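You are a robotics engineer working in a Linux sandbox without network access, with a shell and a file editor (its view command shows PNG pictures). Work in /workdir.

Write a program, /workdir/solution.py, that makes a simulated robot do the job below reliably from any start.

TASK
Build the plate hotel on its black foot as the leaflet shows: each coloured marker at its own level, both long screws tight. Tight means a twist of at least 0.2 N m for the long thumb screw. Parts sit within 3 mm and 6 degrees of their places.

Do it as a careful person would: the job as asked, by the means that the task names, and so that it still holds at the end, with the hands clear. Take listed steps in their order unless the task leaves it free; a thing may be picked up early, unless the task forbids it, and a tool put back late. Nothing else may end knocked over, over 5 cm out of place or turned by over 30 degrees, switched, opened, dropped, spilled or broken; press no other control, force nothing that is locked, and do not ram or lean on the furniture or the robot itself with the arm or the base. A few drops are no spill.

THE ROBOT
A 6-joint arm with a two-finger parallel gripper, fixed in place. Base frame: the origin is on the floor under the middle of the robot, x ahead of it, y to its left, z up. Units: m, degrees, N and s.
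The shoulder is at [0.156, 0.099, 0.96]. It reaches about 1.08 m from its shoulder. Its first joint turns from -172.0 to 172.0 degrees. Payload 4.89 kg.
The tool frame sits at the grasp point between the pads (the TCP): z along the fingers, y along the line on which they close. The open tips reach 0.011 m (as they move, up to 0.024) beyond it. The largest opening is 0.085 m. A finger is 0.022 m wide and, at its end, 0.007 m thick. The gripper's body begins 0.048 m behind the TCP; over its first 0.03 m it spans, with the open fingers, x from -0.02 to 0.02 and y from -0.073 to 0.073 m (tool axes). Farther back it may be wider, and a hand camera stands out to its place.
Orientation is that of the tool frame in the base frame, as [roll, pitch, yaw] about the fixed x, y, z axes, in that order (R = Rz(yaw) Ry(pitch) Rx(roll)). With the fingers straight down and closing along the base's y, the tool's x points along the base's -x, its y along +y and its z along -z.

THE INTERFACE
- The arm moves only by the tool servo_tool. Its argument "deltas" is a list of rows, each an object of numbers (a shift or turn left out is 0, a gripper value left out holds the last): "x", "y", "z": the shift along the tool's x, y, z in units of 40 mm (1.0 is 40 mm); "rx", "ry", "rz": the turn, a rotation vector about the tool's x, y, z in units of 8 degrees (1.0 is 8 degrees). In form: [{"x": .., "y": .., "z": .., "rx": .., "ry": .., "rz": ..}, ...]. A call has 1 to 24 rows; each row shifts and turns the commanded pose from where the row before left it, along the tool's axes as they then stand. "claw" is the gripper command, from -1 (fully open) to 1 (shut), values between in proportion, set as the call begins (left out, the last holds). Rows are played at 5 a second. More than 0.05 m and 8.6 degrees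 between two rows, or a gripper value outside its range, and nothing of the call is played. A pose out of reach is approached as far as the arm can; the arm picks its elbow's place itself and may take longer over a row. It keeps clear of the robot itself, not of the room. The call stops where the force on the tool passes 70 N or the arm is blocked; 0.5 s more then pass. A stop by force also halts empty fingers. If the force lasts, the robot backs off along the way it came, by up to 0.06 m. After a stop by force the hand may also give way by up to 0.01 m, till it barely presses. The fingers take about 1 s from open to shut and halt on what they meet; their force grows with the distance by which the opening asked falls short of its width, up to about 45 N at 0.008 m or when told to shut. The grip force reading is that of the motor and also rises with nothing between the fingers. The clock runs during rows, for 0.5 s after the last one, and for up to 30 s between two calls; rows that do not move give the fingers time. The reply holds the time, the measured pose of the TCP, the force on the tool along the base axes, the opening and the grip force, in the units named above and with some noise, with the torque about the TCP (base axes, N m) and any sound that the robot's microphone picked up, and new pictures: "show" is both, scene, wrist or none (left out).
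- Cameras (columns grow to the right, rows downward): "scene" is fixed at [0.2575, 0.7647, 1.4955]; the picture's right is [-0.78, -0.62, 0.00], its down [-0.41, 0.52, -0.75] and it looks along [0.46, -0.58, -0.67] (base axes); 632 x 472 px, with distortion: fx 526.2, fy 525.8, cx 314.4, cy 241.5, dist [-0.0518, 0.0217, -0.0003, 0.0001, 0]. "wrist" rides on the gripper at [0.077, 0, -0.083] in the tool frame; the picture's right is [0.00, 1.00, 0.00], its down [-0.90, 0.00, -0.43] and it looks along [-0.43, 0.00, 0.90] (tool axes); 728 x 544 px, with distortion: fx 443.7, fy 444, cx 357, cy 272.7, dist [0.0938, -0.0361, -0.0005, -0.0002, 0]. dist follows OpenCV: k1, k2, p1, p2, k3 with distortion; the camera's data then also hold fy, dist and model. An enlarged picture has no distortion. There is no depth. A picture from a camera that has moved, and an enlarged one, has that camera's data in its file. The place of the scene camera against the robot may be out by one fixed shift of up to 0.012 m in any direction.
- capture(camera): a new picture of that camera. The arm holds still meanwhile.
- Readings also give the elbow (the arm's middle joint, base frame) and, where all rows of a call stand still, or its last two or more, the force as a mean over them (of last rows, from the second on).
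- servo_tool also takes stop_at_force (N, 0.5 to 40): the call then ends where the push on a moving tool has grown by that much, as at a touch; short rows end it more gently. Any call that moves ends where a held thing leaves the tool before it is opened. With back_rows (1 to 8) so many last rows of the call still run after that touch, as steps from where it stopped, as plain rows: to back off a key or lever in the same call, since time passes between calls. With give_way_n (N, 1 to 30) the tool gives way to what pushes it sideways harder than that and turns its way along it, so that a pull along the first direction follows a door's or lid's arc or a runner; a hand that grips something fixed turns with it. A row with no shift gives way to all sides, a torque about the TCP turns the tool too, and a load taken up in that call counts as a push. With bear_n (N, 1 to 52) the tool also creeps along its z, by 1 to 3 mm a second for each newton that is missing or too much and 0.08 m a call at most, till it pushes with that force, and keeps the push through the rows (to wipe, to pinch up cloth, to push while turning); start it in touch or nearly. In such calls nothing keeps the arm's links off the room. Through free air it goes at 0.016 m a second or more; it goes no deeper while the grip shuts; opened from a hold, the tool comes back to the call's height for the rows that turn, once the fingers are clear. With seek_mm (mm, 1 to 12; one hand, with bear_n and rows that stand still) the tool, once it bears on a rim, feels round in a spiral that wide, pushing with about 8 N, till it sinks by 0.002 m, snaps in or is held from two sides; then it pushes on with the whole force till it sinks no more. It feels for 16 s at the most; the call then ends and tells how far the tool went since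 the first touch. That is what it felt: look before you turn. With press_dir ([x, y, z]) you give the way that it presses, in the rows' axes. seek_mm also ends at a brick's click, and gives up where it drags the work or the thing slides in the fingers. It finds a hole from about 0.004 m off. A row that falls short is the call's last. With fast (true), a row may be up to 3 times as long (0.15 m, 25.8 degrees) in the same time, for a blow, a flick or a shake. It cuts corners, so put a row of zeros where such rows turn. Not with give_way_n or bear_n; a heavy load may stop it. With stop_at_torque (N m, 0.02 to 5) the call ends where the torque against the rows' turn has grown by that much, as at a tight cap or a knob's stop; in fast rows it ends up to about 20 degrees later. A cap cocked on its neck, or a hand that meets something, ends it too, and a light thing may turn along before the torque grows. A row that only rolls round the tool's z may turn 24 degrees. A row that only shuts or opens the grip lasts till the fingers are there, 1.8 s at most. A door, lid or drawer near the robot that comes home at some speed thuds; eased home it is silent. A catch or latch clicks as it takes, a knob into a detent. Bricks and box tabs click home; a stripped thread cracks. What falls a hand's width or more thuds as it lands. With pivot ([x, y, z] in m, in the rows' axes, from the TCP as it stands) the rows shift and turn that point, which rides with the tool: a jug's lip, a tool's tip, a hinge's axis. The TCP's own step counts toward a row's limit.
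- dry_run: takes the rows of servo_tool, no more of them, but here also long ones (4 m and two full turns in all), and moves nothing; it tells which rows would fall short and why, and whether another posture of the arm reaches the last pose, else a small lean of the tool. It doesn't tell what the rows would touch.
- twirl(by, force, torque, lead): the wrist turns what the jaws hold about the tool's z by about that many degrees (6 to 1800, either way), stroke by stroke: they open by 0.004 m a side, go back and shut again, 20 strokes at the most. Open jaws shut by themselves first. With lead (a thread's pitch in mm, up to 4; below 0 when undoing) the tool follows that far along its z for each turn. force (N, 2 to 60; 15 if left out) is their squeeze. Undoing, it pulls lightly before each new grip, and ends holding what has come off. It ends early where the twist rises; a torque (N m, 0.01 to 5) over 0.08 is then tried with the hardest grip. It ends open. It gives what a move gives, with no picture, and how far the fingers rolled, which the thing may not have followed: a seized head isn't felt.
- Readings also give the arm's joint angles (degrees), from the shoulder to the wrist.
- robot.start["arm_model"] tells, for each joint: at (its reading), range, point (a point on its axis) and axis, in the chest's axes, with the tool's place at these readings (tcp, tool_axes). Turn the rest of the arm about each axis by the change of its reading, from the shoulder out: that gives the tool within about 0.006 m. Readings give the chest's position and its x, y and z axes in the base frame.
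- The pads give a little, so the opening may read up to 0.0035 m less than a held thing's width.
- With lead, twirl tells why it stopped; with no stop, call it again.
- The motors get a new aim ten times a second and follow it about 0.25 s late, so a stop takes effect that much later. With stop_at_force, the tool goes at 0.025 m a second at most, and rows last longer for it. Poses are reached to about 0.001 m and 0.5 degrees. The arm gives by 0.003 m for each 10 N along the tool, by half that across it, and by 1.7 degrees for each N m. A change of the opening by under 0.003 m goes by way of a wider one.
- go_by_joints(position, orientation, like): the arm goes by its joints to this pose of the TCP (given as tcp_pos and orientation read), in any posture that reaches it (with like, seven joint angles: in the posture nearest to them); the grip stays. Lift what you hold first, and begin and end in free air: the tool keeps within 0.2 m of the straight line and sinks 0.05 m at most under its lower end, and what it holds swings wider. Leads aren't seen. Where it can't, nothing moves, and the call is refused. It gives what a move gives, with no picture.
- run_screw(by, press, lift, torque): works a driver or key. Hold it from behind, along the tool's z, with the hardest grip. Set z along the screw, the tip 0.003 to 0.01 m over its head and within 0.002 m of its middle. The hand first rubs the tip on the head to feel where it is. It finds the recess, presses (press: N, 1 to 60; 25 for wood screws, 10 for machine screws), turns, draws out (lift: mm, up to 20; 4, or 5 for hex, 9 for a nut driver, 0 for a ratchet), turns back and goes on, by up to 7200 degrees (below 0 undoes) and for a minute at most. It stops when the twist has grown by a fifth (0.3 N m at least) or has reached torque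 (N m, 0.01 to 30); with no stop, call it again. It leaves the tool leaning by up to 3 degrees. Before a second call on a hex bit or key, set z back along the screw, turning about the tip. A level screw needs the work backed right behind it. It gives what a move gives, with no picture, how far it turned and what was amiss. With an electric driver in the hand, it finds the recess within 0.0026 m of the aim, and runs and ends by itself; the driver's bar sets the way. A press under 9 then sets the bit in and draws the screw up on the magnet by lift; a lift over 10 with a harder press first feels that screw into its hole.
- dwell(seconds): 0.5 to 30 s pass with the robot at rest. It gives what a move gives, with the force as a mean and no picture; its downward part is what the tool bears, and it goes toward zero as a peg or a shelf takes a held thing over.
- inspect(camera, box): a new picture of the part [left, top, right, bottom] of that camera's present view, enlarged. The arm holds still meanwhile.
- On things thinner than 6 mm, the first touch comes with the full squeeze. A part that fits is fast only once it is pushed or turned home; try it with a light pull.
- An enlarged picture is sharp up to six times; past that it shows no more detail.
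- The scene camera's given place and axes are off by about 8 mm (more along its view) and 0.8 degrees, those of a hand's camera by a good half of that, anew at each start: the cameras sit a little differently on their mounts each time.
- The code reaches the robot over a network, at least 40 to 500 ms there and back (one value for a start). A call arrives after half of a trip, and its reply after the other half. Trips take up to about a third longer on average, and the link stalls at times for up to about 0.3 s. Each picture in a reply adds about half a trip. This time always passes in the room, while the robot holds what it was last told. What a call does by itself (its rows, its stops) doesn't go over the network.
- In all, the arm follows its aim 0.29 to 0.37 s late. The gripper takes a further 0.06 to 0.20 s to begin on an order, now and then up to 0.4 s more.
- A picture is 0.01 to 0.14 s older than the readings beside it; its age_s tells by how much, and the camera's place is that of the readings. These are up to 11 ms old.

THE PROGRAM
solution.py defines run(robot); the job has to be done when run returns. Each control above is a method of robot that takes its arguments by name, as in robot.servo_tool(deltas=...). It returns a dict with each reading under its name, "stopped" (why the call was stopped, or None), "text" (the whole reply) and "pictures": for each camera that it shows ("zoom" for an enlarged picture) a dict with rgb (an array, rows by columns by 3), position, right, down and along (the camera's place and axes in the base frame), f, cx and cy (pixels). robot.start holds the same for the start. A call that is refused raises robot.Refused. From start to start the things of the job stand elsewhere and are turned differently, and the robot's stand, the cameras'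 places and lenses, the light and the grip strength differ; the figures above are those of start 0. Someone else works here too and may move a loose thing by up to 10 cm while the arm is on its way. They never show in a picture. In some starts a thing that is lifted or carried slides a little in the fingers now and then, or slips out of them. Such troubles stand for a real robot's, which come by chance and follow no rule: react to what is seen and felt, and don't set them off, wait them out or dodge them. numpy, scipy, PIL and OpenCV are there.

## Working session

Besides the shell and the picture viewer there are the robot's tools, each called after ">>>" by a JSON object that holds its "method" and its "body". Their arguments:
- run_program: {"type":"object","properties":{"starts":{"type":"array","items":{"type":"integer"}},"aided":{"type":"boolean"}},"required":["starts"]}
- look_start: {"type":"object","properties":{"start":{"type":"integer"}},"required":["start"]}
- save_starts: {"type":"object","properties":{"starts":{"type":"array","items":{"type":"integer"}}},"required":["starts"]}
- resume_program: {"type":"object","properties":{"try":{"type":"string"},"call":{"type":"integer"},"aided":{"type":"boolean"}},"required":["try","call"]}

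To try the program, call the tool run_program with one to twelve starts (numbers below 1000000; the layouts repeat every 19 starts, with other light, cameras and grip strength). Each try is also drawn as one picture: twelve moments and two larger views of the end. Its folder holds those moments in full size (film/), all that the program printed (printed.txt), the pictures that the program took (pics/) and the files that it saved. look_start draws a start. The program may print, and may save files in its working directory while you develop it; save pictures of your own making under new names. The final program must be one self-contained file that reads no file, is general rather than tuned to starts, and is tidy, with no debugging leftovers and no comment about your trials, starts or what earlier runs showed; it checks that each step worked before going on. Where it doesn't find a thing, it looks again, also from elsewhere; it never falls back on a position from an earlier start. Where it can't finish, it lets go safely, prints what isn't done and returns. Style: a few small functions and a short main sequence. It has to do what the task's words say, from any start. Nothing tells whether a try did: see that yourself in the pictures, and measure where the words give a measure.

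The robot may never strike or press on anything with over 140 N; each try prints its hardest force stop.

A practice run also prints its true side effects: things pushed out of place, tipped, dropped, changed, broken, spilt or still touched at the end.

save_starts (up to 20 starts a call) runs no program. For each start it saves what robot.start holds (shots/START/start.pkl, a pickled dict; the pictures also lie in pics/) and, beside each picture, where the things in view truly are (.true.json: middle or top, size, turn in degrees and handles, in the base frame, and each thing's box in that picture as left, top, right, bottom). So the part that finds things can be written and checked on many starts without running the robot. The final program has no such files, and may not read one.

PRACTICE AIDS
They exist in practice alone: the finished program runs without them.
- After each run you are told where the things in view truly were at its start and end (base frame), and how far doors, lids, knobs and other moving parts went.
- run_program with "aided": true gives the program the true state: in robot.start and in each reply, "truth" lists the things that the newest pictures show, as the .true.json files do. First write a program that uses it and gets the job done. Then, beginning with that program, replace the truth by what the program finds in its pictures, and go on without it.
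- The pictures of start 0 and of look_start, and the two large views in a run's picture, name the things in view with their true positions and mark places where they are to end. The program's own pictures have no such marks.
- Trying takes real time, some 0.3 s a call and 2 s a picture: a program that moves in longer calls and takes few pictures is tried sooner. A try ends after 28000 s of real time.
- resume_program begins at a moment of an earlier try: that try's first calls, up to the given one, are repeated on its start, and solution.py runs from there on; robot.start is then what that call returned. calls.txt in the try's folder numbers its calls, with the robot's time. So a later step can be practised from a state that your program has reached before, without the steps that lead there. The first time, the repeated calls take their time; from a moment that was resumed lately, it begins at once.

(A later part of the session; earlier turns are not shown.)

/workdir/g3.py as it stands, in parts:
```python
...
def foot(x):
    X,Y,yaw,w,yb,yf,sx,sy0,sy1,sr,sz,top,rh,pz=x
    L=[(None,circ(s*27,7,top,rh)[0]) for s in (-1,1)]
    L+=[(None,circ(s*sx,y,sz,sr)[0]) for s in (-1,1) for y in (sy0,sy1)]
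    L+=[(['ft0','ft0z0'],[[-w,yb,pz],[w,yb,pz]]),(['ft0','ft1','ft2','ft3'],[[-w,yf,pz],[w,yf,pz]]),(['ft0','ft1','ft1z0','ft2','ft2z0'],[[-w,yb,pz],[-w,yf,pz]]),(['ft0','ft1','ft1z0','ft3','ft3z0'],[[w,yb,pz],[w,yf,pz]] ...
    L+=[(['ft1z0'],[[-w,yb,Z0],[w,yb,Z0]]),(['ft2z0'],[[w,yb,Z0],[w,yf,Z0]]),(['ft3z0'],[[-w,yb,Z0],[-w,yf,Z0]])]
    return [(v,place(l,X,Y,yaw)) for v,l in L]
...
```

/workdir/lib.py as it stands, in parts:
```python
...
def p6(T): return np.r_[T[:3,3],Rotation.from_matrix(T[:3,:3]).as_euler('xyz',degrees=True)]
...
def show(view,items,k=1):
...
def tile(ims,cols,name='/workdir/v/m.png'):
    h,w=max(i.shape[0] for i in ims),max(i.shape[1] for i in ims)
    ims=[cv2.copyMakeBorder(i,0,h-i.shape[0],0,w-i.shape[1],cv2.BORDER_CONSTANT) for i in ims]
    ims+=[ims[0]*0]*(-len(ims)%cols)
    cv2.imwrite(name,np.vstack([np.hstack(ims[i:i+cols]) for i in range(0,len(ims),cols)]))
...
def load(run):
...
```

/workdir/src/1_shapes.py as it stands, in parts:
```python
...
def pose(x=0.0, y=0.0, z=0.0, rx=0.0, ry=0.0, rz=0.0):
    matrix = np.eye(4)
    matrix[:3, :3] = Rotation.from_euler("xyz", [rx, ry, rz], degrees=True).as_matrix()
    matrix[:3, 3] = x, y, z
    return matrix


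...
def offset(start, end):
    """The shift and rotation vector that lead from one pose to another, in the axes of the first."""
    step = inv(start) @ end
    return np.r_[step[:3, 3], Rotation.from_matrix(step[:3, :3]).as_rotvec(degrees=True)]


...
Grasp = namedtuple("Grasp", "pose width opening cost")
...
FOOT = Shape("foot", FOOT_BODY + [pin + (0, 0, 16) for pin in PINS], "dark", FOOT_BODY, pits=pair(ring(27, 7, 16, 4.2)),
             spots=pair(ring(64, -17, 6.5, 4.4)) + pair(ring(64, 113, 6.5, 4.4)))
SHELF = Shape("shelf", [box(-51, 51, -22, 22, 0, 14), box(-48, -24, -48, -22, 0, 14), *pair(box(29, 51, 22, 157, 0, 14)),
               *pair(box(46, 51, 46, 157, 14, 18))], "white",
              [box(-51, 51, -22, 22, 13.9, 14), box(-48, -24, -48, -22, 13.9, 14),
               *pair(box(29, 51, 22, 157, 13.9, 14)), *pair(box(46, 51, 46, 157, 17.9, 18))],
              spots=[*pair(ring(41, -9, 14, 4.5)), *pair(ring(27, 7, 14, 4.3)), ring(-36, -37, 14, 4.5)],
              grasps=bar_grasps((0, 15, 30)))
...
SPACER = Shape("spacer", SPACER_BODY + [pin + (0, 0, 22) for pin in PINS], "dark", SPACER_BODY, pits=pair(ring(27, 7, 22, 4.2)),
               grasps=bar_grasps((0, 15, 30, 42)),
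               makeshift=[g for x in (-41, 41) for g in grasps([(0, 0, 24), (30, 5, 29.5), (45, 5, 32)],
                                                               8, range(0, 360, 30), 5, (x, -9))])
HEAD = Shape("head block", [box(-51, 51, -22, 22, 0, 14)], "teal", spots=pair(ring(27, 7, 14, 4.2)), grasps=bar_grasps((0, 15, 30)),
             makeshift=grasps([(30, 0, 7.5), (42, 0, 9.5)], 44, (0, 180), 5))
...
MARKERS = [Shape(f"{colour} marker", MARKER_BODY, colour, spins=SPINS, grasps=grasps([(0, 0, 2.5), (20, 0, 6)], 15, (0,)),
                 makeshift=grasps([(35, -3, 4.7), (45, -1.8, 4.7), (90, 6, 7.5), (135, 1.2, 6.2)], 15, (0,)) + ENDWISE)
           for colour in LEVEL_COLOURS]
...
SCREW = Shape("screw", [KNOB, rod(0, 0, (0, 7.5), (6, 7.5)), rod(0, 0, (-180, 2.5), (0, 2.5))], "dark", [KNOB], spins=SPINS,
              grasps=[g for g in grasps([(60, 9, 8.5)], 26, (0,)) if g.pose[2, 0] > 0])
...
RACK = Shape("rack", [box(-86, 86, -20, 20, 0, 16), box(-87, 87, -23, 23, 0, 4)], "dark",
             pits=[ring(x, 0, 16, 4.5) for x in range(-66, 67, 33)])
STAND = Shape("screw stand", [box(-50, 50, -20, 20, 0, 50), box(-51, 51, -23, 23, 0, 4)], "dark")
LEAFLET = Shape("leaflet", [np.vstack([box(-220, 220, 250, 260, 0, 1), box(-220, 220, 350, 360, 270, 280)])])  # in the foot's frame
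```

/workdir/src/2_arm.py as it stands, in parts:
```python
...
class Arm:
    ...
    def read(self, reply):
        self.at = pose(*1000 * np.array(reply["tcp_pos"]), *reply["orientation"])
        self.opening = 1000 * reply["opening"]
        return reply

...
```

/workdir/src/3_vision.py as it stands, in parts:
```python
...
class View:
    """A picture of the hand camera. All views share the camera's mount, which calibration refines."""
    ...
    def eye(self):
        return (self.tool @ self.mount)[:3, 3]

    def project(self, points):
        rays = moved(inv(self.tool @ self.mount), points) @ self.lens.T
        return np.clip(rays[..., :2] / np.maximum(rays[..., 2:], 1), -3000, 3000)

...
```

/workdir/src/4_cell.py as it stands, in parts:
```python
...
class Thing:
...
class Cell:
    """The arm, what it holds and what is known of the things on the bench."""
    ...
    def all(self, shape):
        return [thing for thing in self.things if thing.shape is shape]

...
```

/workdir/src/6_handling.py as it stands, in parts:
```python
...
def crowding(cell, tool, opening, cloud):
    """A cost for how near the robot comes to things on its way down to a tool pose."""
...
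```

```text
   confirm shelf [-0.  -0.2 -0.5  0.   0.  -0. ] 0.93
   gripped [-0.   0.1  0.5 -0.2  0.2  0.2] 43.9
   hold [ 0.3  0.1 -0.1  0.3 -0.1  0. ] 0.62
   put shelf [ 0.1 -0.4 -0.3] 0
   confirm shelf [ 0.   0.1 -0.3  0.   0.   0. ] 0.64
[290] t=657.2 carry purple marker [497.4  15.6 756.3   0.   -0.  -44.3] to [583.  -13.9 914.    0.   -0.  -29.9] cost 2.0 [-16.5 -11.5 -34. ]
   confirm purple marker [-0.1  0.  -0.   0.  -0.   0.5] 1.0
   gripped [-0.3 -0.7 -0.1 -0.1 -0.2 -0.2] 14.8
   hold [ 3.8  0.3 -1.9  0.3  2.1  0.1] 0.87
   put purple marker [ 0.  -0.4  8.2] 0
   felt [ 2.6 -1.7 -1.9]
   confirm purple marker [-1.4 -0.3 -0.  -0.  -0.  -1.1] 0.91
[308] t=697.0 carry head block [ 654.1 -432.1  740.2   -0.    -0.   149. ] to [619.9 -49.8 914.2  -0.    0.  -90. ] cost 0.0 [ 0.   0.  15.6]
   confirm head block [-0.1  0.  -0.4 -0.  -0.   0.1] 0.86
   gripped [-0.8 -0.2 -0.9  0.4  0.2 -0.1] 44.2
   hold [ 0.4  0.1 -0.5  0.3 -0.3  0.1] 0.95
   put head block [-0.3 -0.7 -0.6] 0
   confirm head block [ 0.4 -0.3 -0.4 -0.  -0.   0.1] 1.0
[325] t=734.2 carry screw [815.1 308.3 925.2  -0.   -0.  162.7] to [626.7 -23.2 933.8   0.    0.  105.1] cost 6.0 [-52.9 -33.9 157.1]
   confirm screw [ 1.   3.2  0.1 -1.1  0.4  0. ] 0.73
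   gripped [ 0.3  0.2  0.1 -0.4 -0.   0.3] 25.8
   tip [-0.9  0.5 -0.   0.1  0.3  0. ] 0.83
   head [ 0.1  0.2 -0.   0.  -0.  -0. ] 1.0
   inserted [0.1 0.6 0.1]
   confirm screw [-0.  0. -0.  0.  0.  0.] 0.53
   twirl 1070.0 7 [ 0.   0.3 -1.4] None
   twirl 745.0 7 [ 0.1  0.5 -1.7] the twist at the wrist rose to the torque asked for
   twirl 0.0 2 [ 0.1  0.5 -1.6] the twist at the wrist rose to the torque asked for
   knob [-0.1  0.1  0.2 -0.  -0.  -0. ] 0.56
[355] t=950.5 carry screw [847.2 359.  925.2  -0.    0.  -92.3] to [626.7 -77.2 933.8  -0.   -0.  -74.9] cost 6.0 [ -4.5  59.9 -95.2]
   confirm screw [ 2.8 -1.8  0.   0.6  1.  -0. ] 0.72
   gripped [ 0.1  0.5  0.3  0.2 -0.2 -0.2] 26.700000000000003
   tip [ 0.2  0.1  0.   0.  -0.1  0. ] 0.8
   head [-0.   0.1  0.  -0.  -0.  -0. ] 1.0
   inserted [0.  0.8 0.4]
   confirm screw [-0.4  0.5  0.  -0.  -0.   0. ] 0.67
   twirl 1070.0 7 [-0.1  1.1 -1.3] None
   twirl 745.0 7 [ 0.6 -0.4 -2.5] the twist at the wrist rose to the torque asked for
   twirl 0.0 2 [ 0.5 -0.4 -2.4] the twist at the wrist rose to the torque asked for
   knob [-0.   0.1  0.4 -0.  -0.   0. ] 0.6
The plate hotel is built.
calls 383 sim 1161.8 real 2056 cpu 75

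start 201: the program ran to its end; ended at 778 s after 272 calls; force stops 0; side effects: none; picture: runs/017_start201/film.png
truly, at the start (base frame, m): red level marker middle [0.498, -0.031, 0.752], turned -60.0 degrees; hotel shelf middle [0.582, 0.07, 0.749], turned -88.0 degrees; spacer block middle [0.772, 0.065, 0.761], turned -47.0 degrees; yellow level marker middle [0.605, -0.029, 0.752], turned -42.0 degrees; hotel shelf middle [0.589, -0.263, 0.749], turned -87.0 degrees; spacer block middle [0.778, -0.262, 0.761], turned 49.0 degrees; green level marker middle [0.605, -0.164, 0.752], turned -24.0 degrees; hotel shelf middle [0.575, 0.198, 0.749], turned -93.0 degrees; spacer block middle [0.837, 0.201, 0.761], turned -54.0 degrees; blue level marker middle [0.63, -0.067, 0.748], turned 83.0 degrees; hotel shelf middle [0.637, -0.428, 0.749], turned -71.0 degrees; spacer block middle [0.868, -0.452, 0.761], turned -85.0 degrees; purple level marker middle [0.503, -0.165, 0.752], turned -100.0 degrees; hotel shelf middle [0.614, 0.337, 0.749], turned -97.0 degrees; head block middle [0.705, -0.591, 0.747], turned -18.0 degrees; long thumb screw middle [0.796, 0.38, 0.846], turned -117.0 degrees
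truly, at the end (base frame, m): red level marker middle [0.633, -0.064, 0.773], turned -84.0 degrees; hotel shelf middle [0.724, -0.1, 0.801], turned -90.0 degrees; spacer block middle [0.681, -0.1, 0.791], turned -90.0 degrees; yellow level marker middle [0.632, -0.065, 0.809], turned -36.0 degrees; hotel shelf middle [0.724, -0.1, 0.765], turned -90.0 degrees; spacer block middle [0.68, -0.1, 0.827], turned -90.0 degrees; green level marker middle [0.633, -0.064, 0.845], turned -41.0 degrees; hotel shelf middle [0.724, -0.1, 0.837], turned -90.0 degrees; spacer block middle [0.68, -0.1, 0.863], turned -90.0 degrees; blue level marker middle [0.63, -0.067, 0.748], turned 83.0 degrees; hotel shelf middle [0.723, -0.1, 0.873], turned -90.0 degrees; spacer block middle [0.868, -0.452, 0.761], turned -85.0 degrees; purple level marker middle [0.503, -0.165, 0.752], turned -100.0 degrees; hotel shelf middle [0.614, 0.337, 0.749], turned -97.0 degrees; head block middle [0.705, -0.591, 0.747], turned -18.0 degrees; long thumb screw middle [0.796, 0.38, 0.846], turned -117.0 degrees
llow marker [ 0.5 -0.8 -0.3] 0
   confirm yellow marker [-0.5 -0.7 -0.   0.  -0.  -0.1] 0.88
[129] t=328.2 carry spacer [ 785.7 -270.3  739.3   -0.     0.    48.7] to [ 669.7 -100.1  805.3   -0.    -0.   -90. ] cost 0.0 [ 0.  -0.  79.1]
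   confirm spacer [ 0.7  0.3 -0.4  0.   0.   0.1] 0.82
   gripped [0.1 0.  0.3 0.1 0.2 0.1] 43.9
   hold [ 0.5 -0.  -0.1 -0.2 -0.6  0. ] 0.84
   put spacer [-0.5 -0.4 -0.4] 0
   confirm spacer [ 0.4 -0.6 -0.5  0.   0.   0. ] 0.68
[148] t=368.3 carry shelf [520.7 201.  739.4   0.   -0.  -93.4] to [ 669.7 -100.1  827.3   -0.    -0.   -90. ] cost 0.0 [  -0.    -0.  -101.6]
   confirm shelf [-0.1 -0.2 -0.1  0.  -0.   0. ] 0.91
   gripped [-1.1  0.7  0.1  0.1 -0.3  0.3] 43.9
   hold [-0.  -0.  -0.3  0.1  0.1  0.2] 0.7
   put shelf [ 0.6 -0.2 -0.5] 0
   confirm shelf [ 0.2  0.7 -0.1  0.   0.   0.3] 0.7
[165] t=404.5 carry green marker [548.8 -34.1 755.5   0.    0.  -89.4] to [ 633.2  -64.5  841.2   -0.     0.  -179.7] cost 2.0 [ -3.5 -19.7 -79.6]
   confirm green marker [ 0.3 -0.1 -0.   0.  -0.  -0.2] 1.0
   gripped [-0.4 -0.3 -0.6  0.2 -0.  -0.1] 14.7
   hold [ 0.1 -0.  -0.1  0.  -0.3  0. ] 0.93
   put green marker [-0.3  0.7  0.3] 0
   confirm green marker [ 0.2 -0.4 -0.   0.  -0.   0.3] 0.58
[182] t=438.6 carry spacer [828.4 194.2 739.3   0.    0.  -53.7] to [ 669.7 -100.1  841.3   -0.    -0.   -90. ] cost 0.0 [  0.    0.  -58.2]
   confirm spacer [-0.   0.1 -0.4  0.   0.  -0.1] 0.82
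   gripped [-0.1  0.6  0.9  0.1  0.1  0.1] 44.0
   hold [ 0.6 -0.  -1.1 -0.4 -0.6  0.1] 0.76
   put spacer [ 0.6 -0.3 -0.1] 0
   confirm spacer [ 0.1  0.6 -0.5  0.   0.  -0. ] 0.72
[199] t=474.4 carry shelf [ 584.9 -445.9  739.4   -0.    -0.   -70.7] to [ 669.7 -100.1  863.3   -0.    -0.   -90. ] cost 0.0 [ -0.   -0.  -19.1]
   confirm shelf [-0.2  0.3 -0.2  0.  -0.   0.1] 0.92
   gripped [-1.1  0.3 -0.2 -0.2 -0.3  0.4] 43.8
   hold [ 0.   0.  -0.3 -0.2  0.1  0.3] 0.64
   put shelf [-1.1 -0.4 -0.3] 0
   confirm shelf [ 0.3 -1.1 -0.1  0.   0.   0.1] 0.7
Looking again: no blue marker was found that can be taken.
Looking again: there is no place to look from.
Looking again: there is no place to look from.
Looking again: there is no place to look from.
Looking again: there is no place to look from.
Looking again: there is no place to look from.
Looking again: there is no place to look from.
Looking again: there is no place to look from.
The plate hotel is not finished: a blue marker could not be put in its place.
calls 272 sim 777.9 real 1353 cpu 288

start 202: the program ran to its end; ended at 1125 s after 383 calls; force stops 0; side effects: none; picture: runs/017_start202/film.png
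truly, at the start (base frame, m): red level marker middle [0.597, -0.108, 0.752], turned 130.0 degrees; hotel shelf middle [0.595, 0.11, 0.749], turned -90.0 degrees; spacer block middle [0.833, 0.085, 0.761], turned 73.0 degrees; yellow level marker middle [0.679, 0.031, 0.752], turned 176.0 degrees; hotel shelf middle [0.591, -0.206, 0.749], turned -90.0 degrees; spacer block middle [0.803, -0.167, 0.761], turned 2.0 degrees; green level marker middle [0.485, -0.12, 0.752], turned 120.0 degrees; hotel shelf middle [0.588, 0.229, 0.749], turned -89.0 degrees; spacer block middle [0.767, 0.215, 0.761], turned -84.0 degrees; blue level marker middle [0.606, -0.048, 0.752], turned 79.0 degrees; hotel shelf middle [0.586, -0.343, 0.749], turned -80.0 degrees; spacer block middle [0.771, -0.364, 0.761], turned -14.0 degrees; purple level marker middle [0.616, 0.031, 0.752], turned 121.0 degrees; hotel shelf middle [0.635, 0.401, 0.749], turned -75.0 degrees; head block middle [0.635, -0.512, 0.747], turned 8.0 degrees; long thumb screw middle [0.79, 0.4, 0.846], turned -88.0 degrees
truly, at the end (base frame, m): red level marker middle [0.632, -0.014, 0.772], turned 160.0 degrees; hotel shelf middle [0.724, -0.05, 0.765], turned -90.0 degrees; spacer block middle [0.681, -0.05, 0.791], turned -90.0 degrees; yellow level marker middle [0.634, -0.013, 0.808], turned -133.0 degrees; hotel shelf middle [0.725, -0.049, 0.801], turned -90.0 degrees; spacer block middle [0.681, -0.049, 0.899], turned -90.0 degrees; green level marker middle [0.633, -0.014, 0.844], turned 165.0 degrees; hotel shelf middle [0.725, -0.05, 0.837], turned -90.0 degrees; spacer block middle [0.681, -0.05, 0.827], turned -90.0 degrees; blue level marker middle [0.634, -0.013, 0.88], turned 70.0 degrees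; hotel shelf middle [0.725, -0.05, 0.873], turned -90.0 degrees; spacer block middle [0.681, -0.049, 0.863], turned -90.0 degrees; purple level marker middle [0.633, -0.013, 0.916], turned 153.0 degrees; hotel shelf middle [0.724, -0.049, 0.909], turned -90.0 degrees; head block middle [0.67, -0.05, 0.921], turned -90.0 degrees; long thumb screw middle [0.677, -0.077, 0.849], turned -138.0 degrees
0.8   0.   -0.  -75.4] to [669.9 -49.7 900.8  -0.    0.  -89.9] cost 0.0 [  -0.   -0. -100.]
   confirm shelf [-1.   1.9 -0.4  0.   0.   0.1] 0.92
   gripped [ 0.4 -0.   0.3  0.2 -0.2  0. ] 43.9
   hold [ 0.1  0.3 -0.3  0.3  0.3 -0.1] 0.65
   put shelf [ 0.2  0.8 -0.5] 0
   confirm shelf [-1.   0.4 -0.3  0.   0.   0.3] 0.64
[291] t=661.5 carry purple marker [615.6  31.4 750.6   0.    0.  -60.6] to [632.9 -13.  914.6   0.   -0.  -29.6] cost 2.0 [-10.9 -16.9 -56.4]
   confirm purple marker [-0.1  0.3 -0.  -0.  -0.  -1.1] 0.97
   gripped [ 0.1 -1.1 -1.1 -0.2  0.1  0. ] 14.8
   hold [ 0.6  0.2 -0.8  0.2 -2.4  0. ] 0.76
   put purple marker [ 0.6  0.4 -0.5] 0
   confirm purple marker [-1.3  0.6 -0.  -0.  -0.  -1.3] 0.81
[308] t=690.8 carry head block [ 635.5 -511.   740.8    0.    -0.     8.4] to [669.9 -49.7 914.8  -0.    0.  -89.9] cost 0.0 [-0.  0. 60.]
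   confirm head block [-0.3 -0.4 -0.3 -0.   0.   0.1] 0.82
   gripped [ 0.1 -0.4  0.8 -0.  -0.  -0.1] 43.9
   hold [ 0.5  0.3 -0.8 -0.  -0.3 -0.1] 0.97
   put head block [-0.  -0.3  2.4] 0
   confirm head block [-0.4 -0.  -0.5 -0.   0.   0.1] 0.98
[325] t=723.3 carry screw [791.9 341.4 925.8  -0.    0.  -73.1] to [676.7 -22.3 934.4  -0.    0.  -74.8] cost 6.0 [ 27.2  55.8 -58.2]
   confirm screw [ 3.5 -1.   0.   0.3  1.2 -0. ] 0.67
   gripped [ 0.9  0.2 -0.2 -0.3  0.3 -0.1] 25.9
   tip [ 1.7  0.1  0.   0.  -0.5  0. ] 0.83
   head [ 0.3  0.2  0.  -0.  -0.  -0. ] 1.0
   inserted [ 0.2 -0.6  0.3]
   confirm screw [ 1.   0.3  0.  -0.   0.   0. ] 0.67
   twirl 1070.0 7 [-0.1 -0.7 -3.6] None
   twirl 721.0 7 [ 0.1 -0.7 -4.9] the twist at the wrist rose to the torque asked for
   twirl 0.0 2 [ 0.2 -0.6 -4.9] the twist at the wrist rose to the torque asked for
   knob [ 0.1 -0.1  0.9  0.   0.   0. ] 0.55
[354] t=923.3 carry screw [789.9 401.4 925.8  -0.    0.  -73.1] to [676.9 -76.3 934.4  -0.    0.  -74.8] cost 6.0 [ 21.2  57.6 -65.3]
   confirm screw [ 3.8 -0.9  0.   0.3  1.4 -0. ] 0.74
   gripped [-0.4  0.1  0.5  0.1  0.  -0.1] 25.9
   tip [ 1.5  0.9  0.   0.3 -0.4 -0. ] 0.77
   head [ 0.1  0.1  0.  -0.  -0.   0. ] 1.0
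   inserted [ 0.3 -1.4  0.1]
   confirm screw [ 1.  -0.1  0.1 -0.   0.   0. ] 0.69
   twirl 1070.0 7 [ 0.7 -0.8 -2.2] None
   twirl 747.0 7 [-0.2 -0.5 -2.9] the twist at the wrist rose to the torque asked for
   twirl 5.0 2 [-0.2 -0.2 -2.9] the twist at the wrist rose to the torque asked for
   knob [-0.  -0.1  1.4  0.  -0.   0. ] 0.7
The plate hotel is built.
calls 383 sim 1124.7 real 2062 cpu 124

start 205: the program ran to its end; ended at 1173 s after 415 calls; force stops 0; side effects: none; picture: runs/017_start205/film.png
truly, at the start (base frame, m): red level marker middle [0.585, -0.191, 0.752], turned -85.0 degrees; hotel shelf middle [0.706, 0.017, 0.749], turned -92.0 degrees; spacer block middle [0.889, -0.013, 0.761], turned -65.0 degrees; yellow level marker middle [0.58, -0.071, 0.752], turned 171.0 degrees; hotel shelf middle [0.695, -0.31, 0.749], turned -90.0 degrees; spacer block middle [0.923, -0.311, 0.761], turned -58.0 degrees; green level marker middle [0.6, -0.223, 0.752], turned -175.0 degrees; hotel shelf middle [0.67, 0.146, 0.749], turned -90.0 degrees; spacer block middle [0.956, 0.147, 0.761], turned -67.0 degrees; blue level marker middle [0.577, -0.14, 0.752], turned 33.0 degrees; hotel shelf middle [0.673, -0.457, 0.749], turned -85.0 degrees; spacer block middle [0.772, -0.601, 0.761], turned -2.0 degrees; purple level marker middle [0.703, -0.143, 0.752], turned 116.0 degrees; hotel shelf middle [0.676, 0.299, 0.749], turned -106.0 degrees; head block middle [0.688, -0.71, 0.747], turned -10.0 degrees; long thumb screw middle [0.865, 0.326, 0.846], turned -101.0 degrees
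truly, at the end (base frame, m): red level marker middle [0.733, -0.113, 0.772], turned -48.0 degrees; hotel shelf middle [0.824, -0.15, 0.801], turned -90.0 degrees; spacer block middle [0.781, -0.15, 0.791], turned -90.0 degrees; yellow level marker middle [0.733, -0.114, 0.808], turned 160.0 degrees; hotel shelf middle [0.825, -0.15, 0.765], turned -90.0 degrees; spacer block middle [0.781, -0.15, 0.827], turned -90.0 degrees; green level marker middle [0.734, -0.112, 0.844], turned -164.0 degrees; hotel shelf middle [0.824, -0.15, 0.837], turned -91.0 degrees; spacer block middle [0.781, -0.15, 0.863], turned -90.0 degrees; blue level marker middle [0.732, -0.114, 0.88], turned 24.0 degrees; hotel shelf middle [0.824, -0.149, 0.873], turned -90.0 degrees; spacer block middle [0.78, -0.149, 0.899], turned -90.0 degrees; purple level marker middle [0.732, -0.114, 0.916], turned 54.0 degrees; hotel shelf middle [0.824, -0.15, 0.909], turned -90.0 degrees; head block middle [0.77, -0.149, 0.921], turned -90.0 degrees; long thumb screw middle [0.777, -0.177, 0.849], turned -178.0 degrees
0.  -0.  -0.  -0.3] 1.0
   gripped [ 0.1 -0.2  0.4 -0.1  0.   0.2] 14.9
   hold [-0.   0.2  0.1  0.1  0.2 -0. ] 1.0
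   put purple marker [-0.5 -0.1 -0. ] 0
   confirm purple marker [ 0.3 -0.  -0.   0.  -0.   0.3] 0.88
[309] t=683.0 carry head block [ 688.1 -709.8  740.1   -0.    -0.    -9.8] to [ 769.9 -149.9  914.1   -0.    -0.   -89.9] cost 1.5 [-9.8 11.4 49.1]
   confirm head block [ 0.1  0.6 -0.2 -0.   0.  -0.2] 0.95
   gripped [-0.1  0.1 -0.3  0.1 -0.2 -0.3] 44.2
   hold [ 0.6  0.3 -0.8  0.2  0.  -0.1] 0.87
   put head block [-0.2  0.1 -0.6] 0
   confirm head block [-0.4  0.2 -0.3 -0.   0.  -0. ] 1.0
[328] t=720.4 carry screw [ 854.1  269.3  925.1   -0.    -0.  -116.3] to [ 777.  -122.5  933.8   -0.    -0.  -180. ] cost 6.0 [ -31.9   53.9 -127.6]
   confirm screw [ 3.2  1.  -0.  -0.4  1.2  0. ] 0.56
   gripped [-0.2 -0.   0.3 -0.3 -0.2 -0.2] 26.3
   tip [ 0.9  0.3  0.   0.1 -0.3  0. ] 0.57
   head [-0.7 -0.3 -0.  -0.  -0.   0. ] 0.84
   inserted [-0.5 -1.3  0.1]
   confirm screw [ 1.   0.6  0.2 -0.   0.   0. ] 0.65
   twirl 1070.0 7 [-1.  -0.9 -2.3] None
   twirl 726.0 7 [ 0.4 -0.6 -3.8] the twist at the wrist rose to the torque asked for
   twirl 5.0 2 [ 0.4 -0.7 -3.8] the twist at the wrist rose to the torque asked for
   knob [ 0.1 -0.1  0.7  0.   0.  -0. ] 0.59
[356] t=925.8 carry screw [865.9 328.1 925.1  -0.    0.  -86.3] to [ 777.  -176.5  933.8   -0.     0.   -90. ] cost 6.0 [  9.6  59.5 -78.9]
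   confirm screw [ 3.7 -1.4 -0.   0.5  1.3 -0. ] 0.74
   gripped [-0.2 -0.6 -0.1 -0.  -0.2 -0.1] 26.4
   tip [ 0.5  0.4  0.   0.1 -0.2 -0. ] 0.83
   head [ 0.  -0.2 -0.   0.  -0.   0. ] 0.97
   inserted [ -4.9   9.7 174.2]
   tip [ 0.  -0.5  0.  -0.2 -0.   0. ] 0.5
   head [ 0.  -0.2 -0.   0.  -0.  -0. ] 0.97
   inserted [ -3.7   4.4 174. ]
   tip [-0.9  0.1 -0.   0.   0.3 -0. ] 0.6
   head [ 0.  0.  0.  0. -0. -0.] 1.0
   inserted [ -4.5   3.4 174.1]
   tip [-0.   0.1 -0.   0.   0.  -0. ] 0.57
   head [ 0.  -0.1 -0.   0.   0.  -0. ] 0.94
   inserted [ -3.3   3.  173.5]
   tip [-1.  -0.7 -0.  -0.2  0.3 -0. ] 0.59
   head [ 0.  -0.3 -0.   0.  -0.   0. ] 0.94
   inserted [-1.3  0.3 -0.6]
   confirm screw [ 0.6  0.2 -0.1 -0.   0.  -0. ] 0.58
   twirl 1080.0 7 [ 0.1 -0.6 -2.2] None
   twirl 745.0 7 [ 0.2 -0.6 -4.1] the twist at the wrist rose to the torque asked for
   twirl 0.0 2 [ 0.2 -0.6 -4. ] the twist at the wrist rose to the torque asked for
   knob [-0.  -0.   1.3  0.  -0.   0. ] 0.71
The plate hotel is built.
calls 415 sim 1172.4 real 2183 cpu 103

start 207: the program ran to its end; ended at 615 s after 191 calls; force stops 0; side effects: none; picture: runs/017_start207/film.png
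truly, at the start (base frame, m): red level marker middle [0.589, 0.022, 0.747], turned -123.0 degrees; hotel shelf middle [0.606, 0.16, 0.749], turned -86.0 degrees; spacer block middle [0.797, 0.162, 0.761], turned 105.0 degrees; yellow level marker middle [0.631, 0.039, 0.748], turned -107.0 degrees; hotel shelf middle [0.628, -0.164, 0.749], turned -96.0 degrees; spacer block middle [0.806, -0.199, 0.761], turned 123.0 degrees; green level marker middle [0.629, -0.053, 0.752], turned 41.0 degrees; hotel shelf middle [0.598, 0.295, 0.749], turned -94.0 degrees; spacer block middle [0.795, 0.296, 0.761], turned -4.0 degrees; blue level marker middle [0.511, -0.061, 0.752], turned -75.0 degrees; hotel shelf middle [0.599, -0.3, 0.749], turned -90.0 degrees; spacer block middle [0.769, -0.461, 0.761], turned -51.0 degrees; purple level marker middle [0.604, -0.001, 0.752], turned -165.0 degrees; hotel shelf middle [0.646, 0.451, 0.749], turned -84.0 degrees; head block middle [0.636, -0.433, 0.747], turned 142.0 degrees; long thumb screw middle [0.881, 0.446, 0.846], turned -103.0 degrees
truly, at the end (base frame, m): red level marker middle [0.589, 0.022, 0.747], turned -123.0 degrees; hotel shelf middle [0.606, 0.16, 0.749], turned -86.0 degrees; spacer block middle [0.797, 0.162, 0.761], turned 105.0 degrees; yellow level marker middle [0.631, 0.039, 0.748], turned -107.0 degrees; hotel shelf middle [0.724, 0.001, 0.765], turned -90.0 degrees; spacer block middle [0.806, -0.199, 0.761], turned 123.0 degrees; green level marker middle [0.549, 0.065, 0.758], turned 99.0 degrees; hotel shelf middle [0.598, 0.295, 0.749], turned -94.0 degrees; spacer block middle [0.795, 0.296, 0.761], turned -4.0 degrees; blue level marker middle [0.511, -0.061, 0.752], turned -75.0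 degrees; hotel shelf middle [0.599, -0.3, 0.749], turned -90.0 degrees; spacer block middle [0.769, -0.461, 0.761], turned -51.0 degrees; purple level marker middle [0.604, -0.001, 0.752], turned -165.0 degrees; hotel shelf middle [0.646, 0.451, 0.749], turned -84.0 degrees; head block middle [0.636, -0.433, 0.747], turned 142.0 degrees; long thumb screw middle [0.881, 0.446, 0.846], turned -103.0 degrees
   survey: missing []
   foot [669.8   0.2 741.2  -0.   -0.  -89.9]
   leaflet [669.8   0.2 741.2  -0.   -0.  -89.9]
   screw stand [874.2 418.1 741.1   0.    0.   77.3]
   screw [867.6 388.9 926.1   0.    0.   77.3]
   screw [880.8 447.4 926.1   0.    0.   77.3]
   shelf [552.  155.6 741.1  -0.    0.  -86.1]
   shelf [ 543.6 -298.8  741.1   -0.    -0.   -90.2]
   shelf [544.1 299.1 741.2   0.   -0.  -93.7]
   shelf [ 573.6 -157.5  741.2   -0.     0.   -96.2]
   shelf [592.  445.  741.2   0.    0.  -84.1]
   spacer [ 759.8 -467.5  741.1    0.     0.   -50.9]
   spacer [ 815.6 -192.3  741.1   -0.    -0.   122.9]
   spacer [793.3 284.4 741.1   0.    0.   -3.8]
   spacer [806.8 164.9 741.1   0.   -0.  105.1]
   head block [ 635.6 -432.3  741.1    0.    -0.   142.4]
   rack [548.2   0.1 741.2  -0.   -0.   90. ]
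   red marker [590.8  21.  747.2   0.   89.2 147.3]
   yellow marker [ 633.2   39.   747.9 -180.    88.3  -10.8]
   green marker [629.3 -53.  750.3   0.    0.  107.5]
   blue marker [510.5 -60.9 750.6   0.    0.   48.6]
   purple marker [603.2  -1.1 750.1   0.    0.   -5. ]
[23] t=89.0 carry green marker [629.3 -53.  750.3   0.    0.   32.5] to [548.2  66.1 757.2  -0.   -0.   90. ] cost 2.0 [-10.4  17.2  58. ]
   confirm green marker [0.5 0.5 0.  0.  0.  0.3] 1.0
   gripped [-0.9 -1.2 -1.   0.3 -0.2 -0.4] 14.7
   hold [ 0.1  0.5 -0.6  0.5 -0.4  0.1] 0.93
   put green marker [ 0.5 -0.2 -1.4] 0
   confirm green marker [-1.4 -1.  -0.  -0.  -0.  -0. ] 0.94
[38] t=135.6 carry shelf [ 573.6 -157.5  741.2   -0.     0.   -96.2] to [669.8   0.2 757.2  -0.   -0.  -89.9] cost 0.0 [  0.    0.  115.3]
   confirm shelf [ 0.5  0.5 -0.2  0.  -0.  -0. ] 0.94
   gripped [ 0.1 -0.5  0.  -0.   0.1  0.3] 44.0
   hold [ 0.2  0.2 -0.6  0.2 -0.4  0.2] 0.99
   put shelf [-0.1  0.2 -0.7] 0
   confirm shelf [ 0.1 -0.2 -0.1 -0.  -0.   0. ] 0.89
Looking again: no red marker was found that can be taken.
   survey: missing ['yellow marker']
Looking again: there is no place to look from.
   survey: missing ['yellow marker']
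Looking again: there is no place to look from.
Looking again: there is no place to look from.
Looking again: there is no place to look from.
Looking again: there is no place to look from.
Looking again: there is no place to look from.
Looking again: there is no place to look from.
The plate hotel is not finished: a red marker could not be put in its place.
calls 191 sim 615.3 real 1007 cpu 230
```

```bash
cd /workdir && cat > t3.py <<'E'
from lib import *
ims=[]
for run,name in (('017_start191','spacer'),('017_start196','spacer'),('017_start199','shelf')):
    log,es,mk=load(run)
    n0=[i for i,e in enumerate(log) if e['stopped'] and 'left the tool' in e['stopped']][0]+1
    F=[T for n,T,p,h in log[n0]['state']['things'] if n=='foot'][0]
    vs=[mk(i) for i,(n,e) in enumerate(es) if n0<n<n0+16]
    vs=sorted(vs,key=lambda v:norm(v.project(F[:3,3][None])[0]-(364,230))/200+norm(v.eye-F[:3,3])/200)[:2]
    for v in vs:
        p=v.project(F[:3,3][None])[0].astype(int); im=show(v,[],2); x0=int(np.clip(p[0]-140,0,728-280)); y0=int(np.clip(p[1]-130,0,544-240))
        ims.append(im[y0*2:(y0+240)*2,x0*2:(x0+280)*2])
    tr=vs[0].e['truth']
    print(run,[ (t['name'],t['centre'],t['yaw'],t['tilt'],t['foot_top_z']) for t in (tr['things'] if isinstance(tr,dict) else tr) if t['tilt']>2 and name in t['name']])
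tile([ims[i] for i in (0,2,4,1,3,5)],3)
E
python3 t3.py; for r in runs/017_*; do echo $r $(grep -c 'left the tool' $r/printed.txt) $(grep -c ' carry ' $r/printed.txt) $(grep -E 'Looking again' $r/printed.txt | sort | uniq -c | grep -v -E 'no place|can be taken' | tr -s ' ' | tr '\n' ';'); done
```

```text
017_start191 [('spacer block', [0.848, 0.089, 0.768], -171.0, 12, [0.74, 0.796])]
017_start196 [('spacer block', [0.651, -0.016, 0.78], -91.0, 22, [0.74, 0.819])]
017_start199 [('hotel shelf', [0.776, -0.057, 0.754], -94.0, 7, [0.732, 0.776])]
runs/017_start190 0 4
runs/017_start191 1 6 1 Looking again: the arm was stopped on its way.;
runs/017_start192 0 0
runs/017_start193 0 8
runs/017_start196 1 6 1 Looking again: the arm was stopped on its way.; 1 Looking again: the shelf is not where it should be.;
runs/017_start197 2 22 2 Looking again: the arm was stopped on its way.; 1 Looking again: the spacer is not where it should be.;
runs/017_start199 1 4 1 Looking again: the arm was stopped on its way.;
runs/017_start200 0 20
runs/017_start201 0 11
runs/017_start202 0 18
runs/017_start205 0 19 1 Looking again: the shelf is not where it should be.;
runs/017_start207 0 2
```

View /workdir/v/m.png

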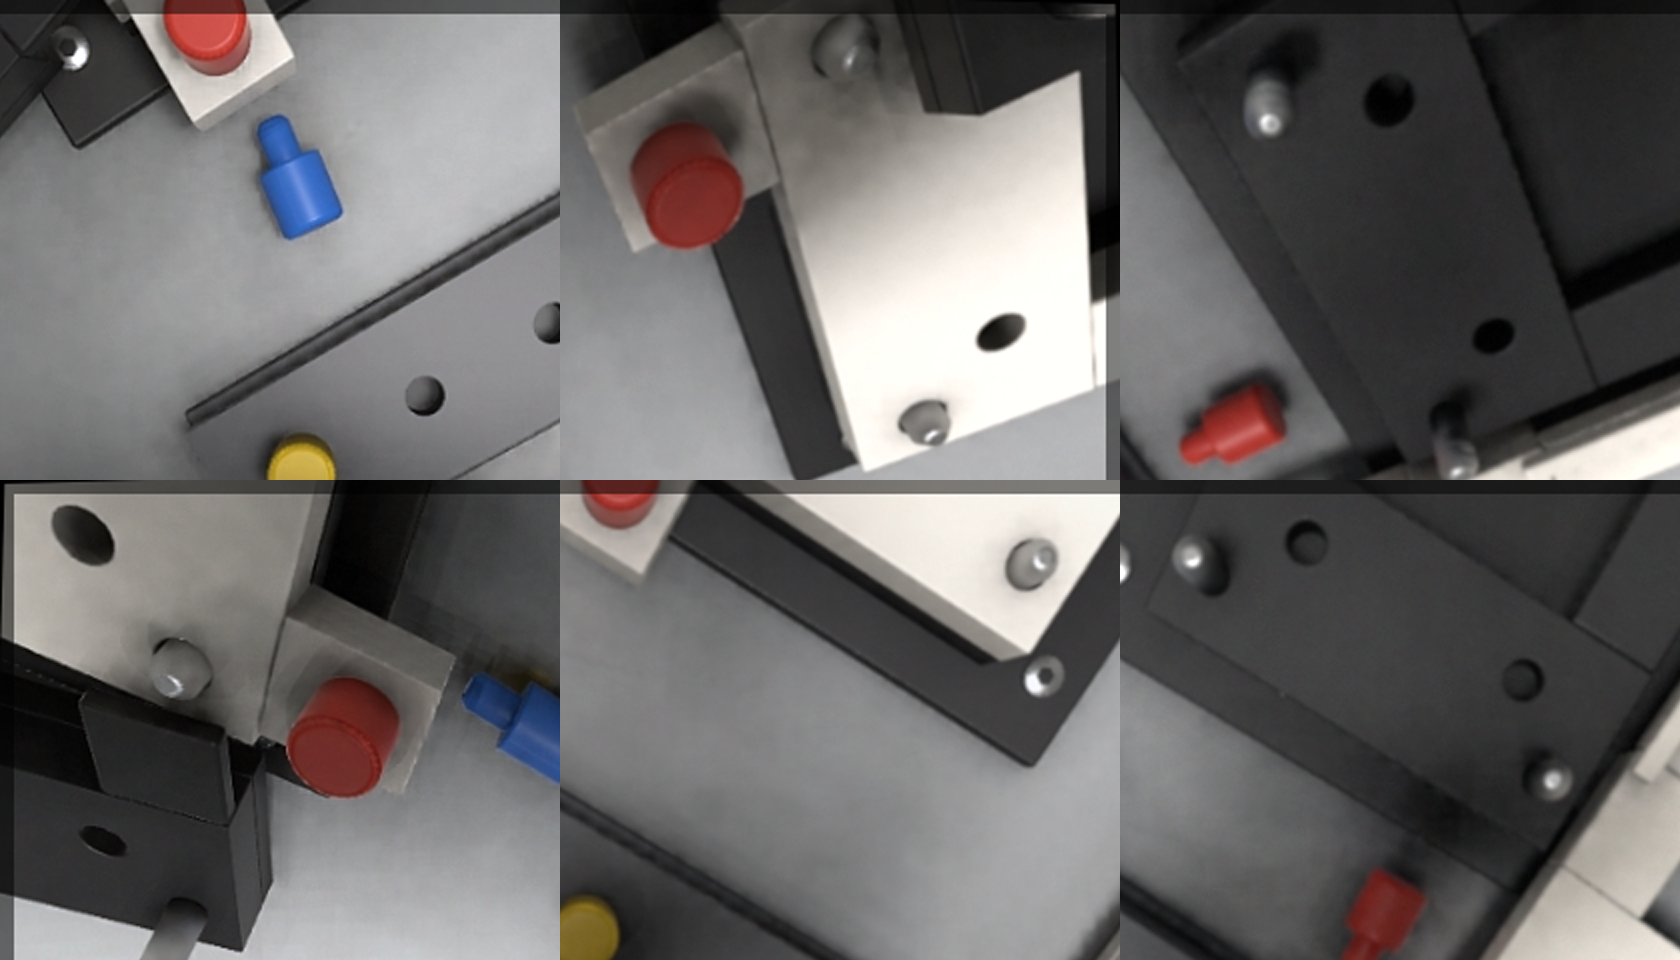

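```bash
cd /workdir && cat > t3.py <<'E'
from lib import *
ims=[]
for run,name in (('017_start191','spacer'),('017_start196','spacer'),('017_start199','shelf')):
    log,es,mk=load(run)
    n0=[i for i,e in enumerate(log) if e['stopped'] and 'left the tool' in e['stopped']][0]+1
    F=[T for n,T,p,h in log[n0]['state']['things'] if n=='foot'][0]
    vs=[mk(i) for i,(n,e) in enumerate(es) if n0<n<n0+16]
    vs=sorted([v for v in vs if v.eye[2]>1150],key=lambda v:norm(v.project(F[:3,3][None])[0]-(364,230)))[:2]
    for v in vs:
        p=v.project(F[:3,3][None])[0].astype(int); im=show(v,[],2); x0=int(np.clip(p[0]-140,0,728-280)); y0=int(np.clip(p[1]-130,0,544-240))
        ims.append(im[y0*2:(y0+240)*2,x0*2:(x0+280)*2])
tile([ims[i] for i in (0,2,4,1,3,5)],3)
E
python3 t3.py; grep -B4 -A8 'left the tool' runs/017_start197/printed.txt | cut -c1-150 | grep -v -E 'gripped|hold|put ' | tr -s ' '; grep -B2 -A3 'not where' runs/017_start19[67]/printed.txt runs/017_start205/printed.txt | cut -c1-170| tr -s ' '
```

```text
 purple marker [602.3 -15.6 749.4 0. 0. -43.3]
[31] t=108.7 carry spacer [849.9 -3.1 739.3 -0. 0. 59. ] to [ 790.1 -489.9 739.3 0. 0. 0. ] cost 0.0 [-0. -0. 69.]
 confirm spacer [ 0.7 0.4 -0.6 0. 0. 0.1] 0.72
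 [40] t=129.9 STOP: stopped in row 8: the held thing left the tool [0.8632, -0.1236, 0.8439]
Looking again: the arm was stopped on its way.
 survey: missing []
[65] t=206.4 carry spacer [849.8 -2.6 739.3 -0. 0. 58.6] to [ 790.1 -489.9 739.3 0. 0. 0. ] cost 0.0 [-0. -0. 68.6]
 confirm spacer [ 1.2 0.7 0.1 -0. -0. 0.5] 0.11
Looking again: the spacer is not where it should be.
 survey: missing []
[83] t=275.0 carry blue marker [638.1 -28.1 755.1 0. 0. 15. ] to [547.6 16. 755.4 0. 0. 90. ] cost 2.0 [-16.2 11.8 35.1]
 confirm blue marker [-0.1 0. -0. 0. -0. 0.1] 1.0
--
 confirm blue marker [-0.6 0.1 -0. -0. -0. -0.6] 0.86
[298] t=673.4 carry spacer [ 794.8 -401.2 739.3 0. 0. -4.8] to [670. -50. 877.3 -0. 0. -90. ] cost 0.0 [ 0. 0. 33.1]
 confirm spacer [ 0.9 0.2 -0.6 0. 0. 0.2] 0.83
 [308] t=694.4 STOP: stopped in row 16: the held thing left the tool [0.7454, -0.1914, 0.9426]
Looking again: the arm was stopped on its way.
 survey: missing []
[323] t=749.5 carry spacer [ 782.9 -291.2 739.3 0. 0. -33.8] to [670. -50. 877.3 -0. 0. -90. ] cost 0.0 [ 0. 0. -2.]
 confirm spacer [ 0.6 0.3 -0.6 0. 0. 0.2] 0.79
 felt [ 3.1 -3.2 -0.5]
runs/017_start196/printed.txt-[73] t=220.6 carry shelf [ 489.5 -259.6 739.4 -0. 0. -90. ] to [619.8 -99.9 755.4 -0. -0. -90. ] cost 0.0 [ 0. 0. -43.3]
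runs/017_start196/printed.txt- confirm shelf [ 1.6 -3.5 0.1 -0. 0. -2. ] 0.23
runs/017_start196/printed.txt:Looking again: the shelf is not where it should be.
runs/017_start196/printed.txt- survey: missing []
runs/017_start196/printed.txt-[91] t=288.6 carry shelf [475.1 55.3 739.4 -0. 0. -87.2] to [619.8 -99.9 755.4 -0. -0. -90. ] cost 0.0 [ 0. 0. -76.1]
runs/017_start196/printed.txt- confirm shelf [-0.1 0.1 -0. 0. -0. 0. ] 0.93
--
runs/017_start197/printed.txt-[65] t=206.4 carry spacer [849.8 -2.6 739.3 -0. 0. 58.6] to [ 790.1 -489.9 739.3 0. 0. 0. ] cost 0.0 [-0. -0. 68.6]
runs/017_start197/printed.txt- confirm spacer [ 1.2 0.7 0.1 -0. -0. 0.5] 0.11
runs/017_start197/printed.txt:Looking again: the spacer is not where it should be.
runs/017_start197/printed.txt- survey: missing []
runs/017_start197/printed.txt-[83] t=275.0 carry blue marker [638.1 -28.1 755.1 0. 0. 15. ] to [547.6 16. 755.4 0. 0. 90. ] cost 2.0 [-16.2 11.8 35.1]
runs/017_start197/printed.txt- confirm blue marker [-0.1 0. -0. 0. -0. 0.1] 1.0
--
runs/017_start205/printed.txt-[156] t=351.0 carry shelf [615.2 145.3 740.1 -0. 0. -89.7] to [ 769.9 -149.9 828.1 -0. -0. -89.9] cost 0.0 [ 0. 0. -90.8]
runs/017_start205/printed.txt- confirm shelf [-11.8 -1.4 0. -0. -0. -5.4] 0.03
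runs/017_start205/printed.txt:Looking again: the shelf is not where it should be.
runs/017_start205/printed.txt- survey: missing []
runs/017_start205/printed.txt-[174] t=419.2 carry shelf [710.5 134.6 740.1 0. 0. -88.5] to [ 769.9 -149.9 828.1 -0. -0. -89.9] cost 0.0 [ -0. 0. -88.5]
runs/017_start205/printed.txt- confirm shelf [ 0.2 0.4 0. 0. -0. 0. ] 0.9
```

View /workdir/v/m.png

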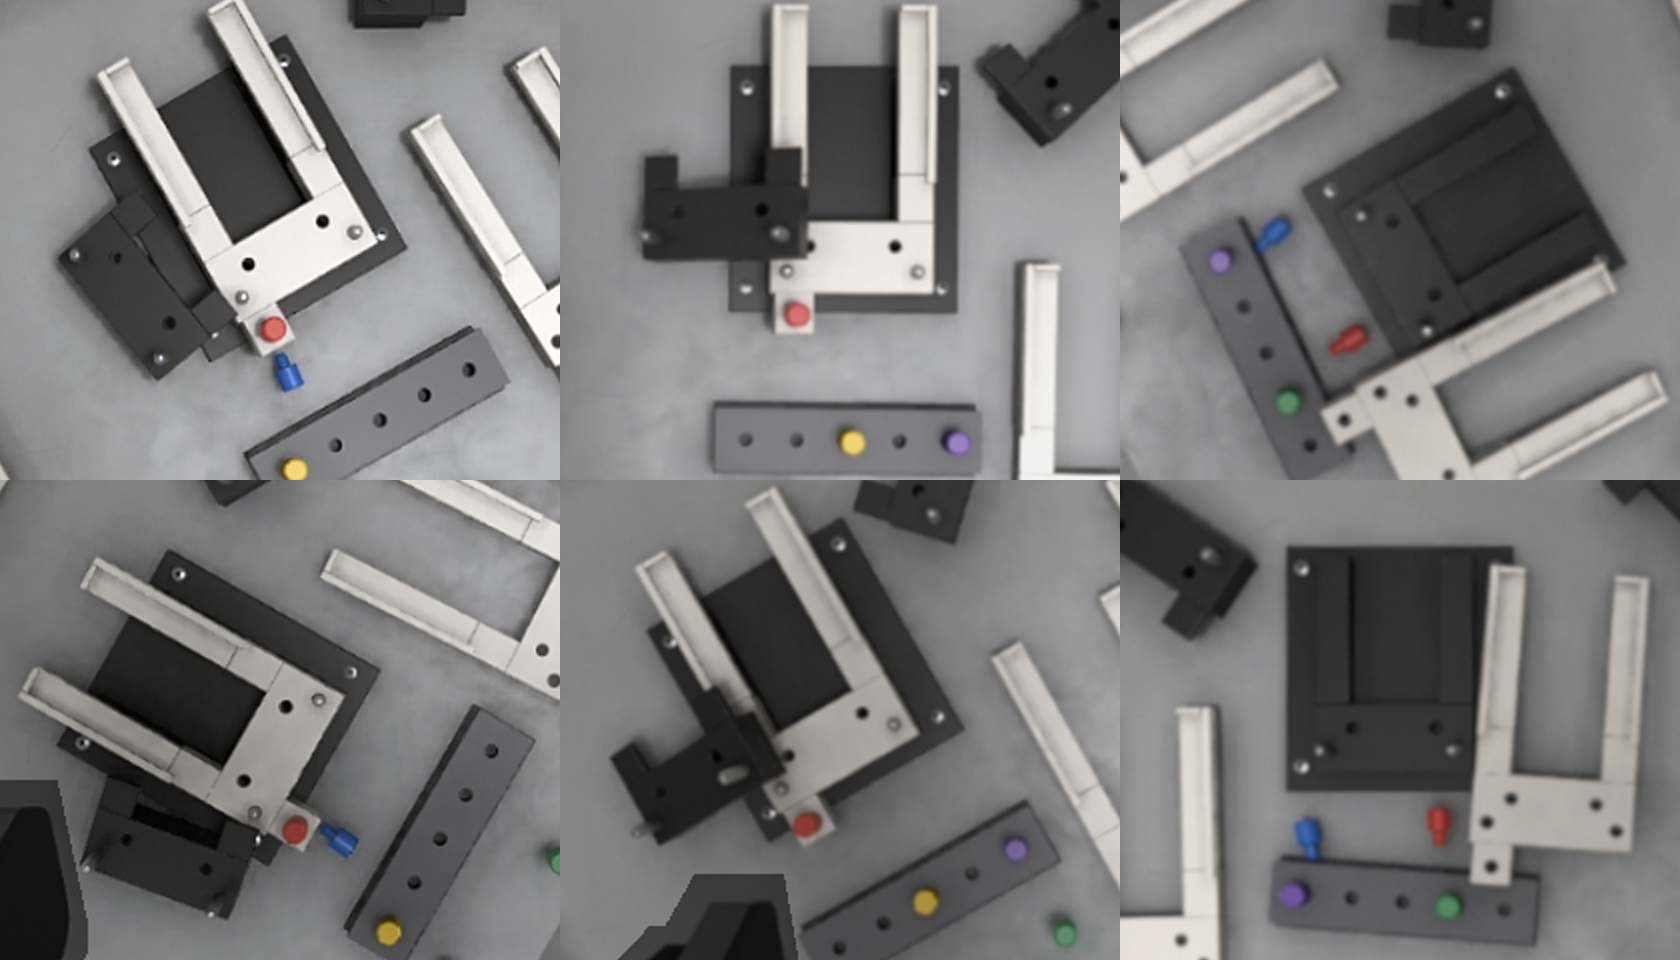

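```bash
cd /workdir && cat >> lib.py <<'E'

SHAPES={s.name:s for s in [FOOT,SHELF,SPACER,HEAD,SCREW,RACK,STAND,LEAFLET,*MARKERS]}
def cell_at(log,n):
    e=log[n-1]; st=e['state']; View.mount=e['mount']; c=Cell(FakeRobot); c.arm.read(e); c.arm.aim=c.arm.at
    c.bench=st['bench']; c.in_hand=st['in_hand']; c.grasp=st['grasp'] and Grasp(*st['grasp'])
    for nm,T,p,h in st['things']:
        t=Thing(SHAPES[nm],T); t.placed=p; c.things.append(t)
        if h: c.held=t
    c.foot=c.all(FOOT)[0]
    return c
def getlog(run): return pickle.load(open(glob.glob(f'/workdir/runs/{run}')[0]+'/log.pkl','rb'))
def first_carry(run):
    import re
    return int(re.search(r'^\[(\d+)\] t=',open(glob.glob(f'/workdir/runs/{run}')[0]+'/printed.txt').read(),re.M).group(1))+1
E
cat > t3.py <<'E'
from lib import *
for run in ('017_start190','017_start193','017_start191','017_start199','017_start201','017_start207'):
    log=getlog(run); c=cell_at(log,first_carry(run))
    print(run,'foot',p6(c.foot.pose)[:2])
    for t in c.things:
        if t.shape in MARKERS and t.pose[2,2]<.9:
            print(' ',t.shape.name,offset(c.foot.pose,t.pose)[:3],'axis',(inv(c.foot.pose)@t.pose)[:3,2].round(2))
            cloud=c.cloud(); res=[]
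            for gi,g in enumerate(t.shape.grasps+t.shape.makeshift):
                cs=[crowding(c,t.pose@s@g.pose,g.opening,cloud) for s in t.shape.spins]
                if min(cs)<1e9: res.append((round(np.degrees(np.arccos(-g.pose[2,2]))*np.sign(g.pose[2,0]+1e-9)),g.width,g.opening,round(min(cs),1),int(np.sum(np.array(cs)<60))))
            print('    ',[tuple(map(float,r)) for r in res])
E
python3 t3.py
```

```text
017_start190 foot [769.8  50. ]
  red marker [  57.6 -196.4   14.6] axis [ 0.  0. -1.]
     [(-135.0, 15.0, 27.0, 1.6, 23.0)]
017_start193 foot [769.9 -50. ]
  green marker [ 75.1 -79.5  14.7] axis [ 0.  0. -1.]
     [(-135.0, 15.0, 21.0, 17.6, 1.0)]
017_start191 foot [820.   -0.1]
  blue marker [-34.2 -61.1   7.1] axis [-0.1 -1.  -0.1]
     []
017_start199 foot [770.  50.]
  red marker [ 27.2 -59.6   6.6] axis [0. 1. 0.]
     []
  blue marker [-56.4 -68.2   7.9] axis [-0.2  1.  -0.1]
     []
  purple marker [ 11.3 -35.6   8.9] axis [-0.3  0.5  0.8]
     [(35.0, 15.0, 27.0, 7.5, 1.0), (-35.0, 15.0, 27.0, 7.4, 2.0), (-35.0, 15.0, 21.0, 12.1, 1.0), (45.0, 15.0, 27.0, 7.0, 1.0), (-45.0, 15.0, 27.0, 7.0, 2.0), (45.0, 15.0, 21.0, 13.0, 1.0), (-45.0, 15.0, 21.0, 13.0, 2.0)]
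017_start201 foot [ 669.7 -100.1]
  blue marker [-33.  -37.3   9.3] axis [-0.1 -1.  -0.1]
     []
017_start207 foot [669.8   0.2]
  red marker [-20.9 -79.    6. ] axis [-0.5 -0.8  0. ]
     []
  yellow marker [-38.8 -36.6   6.7] axis [-0.2 -1.  -0. ]
     []
```

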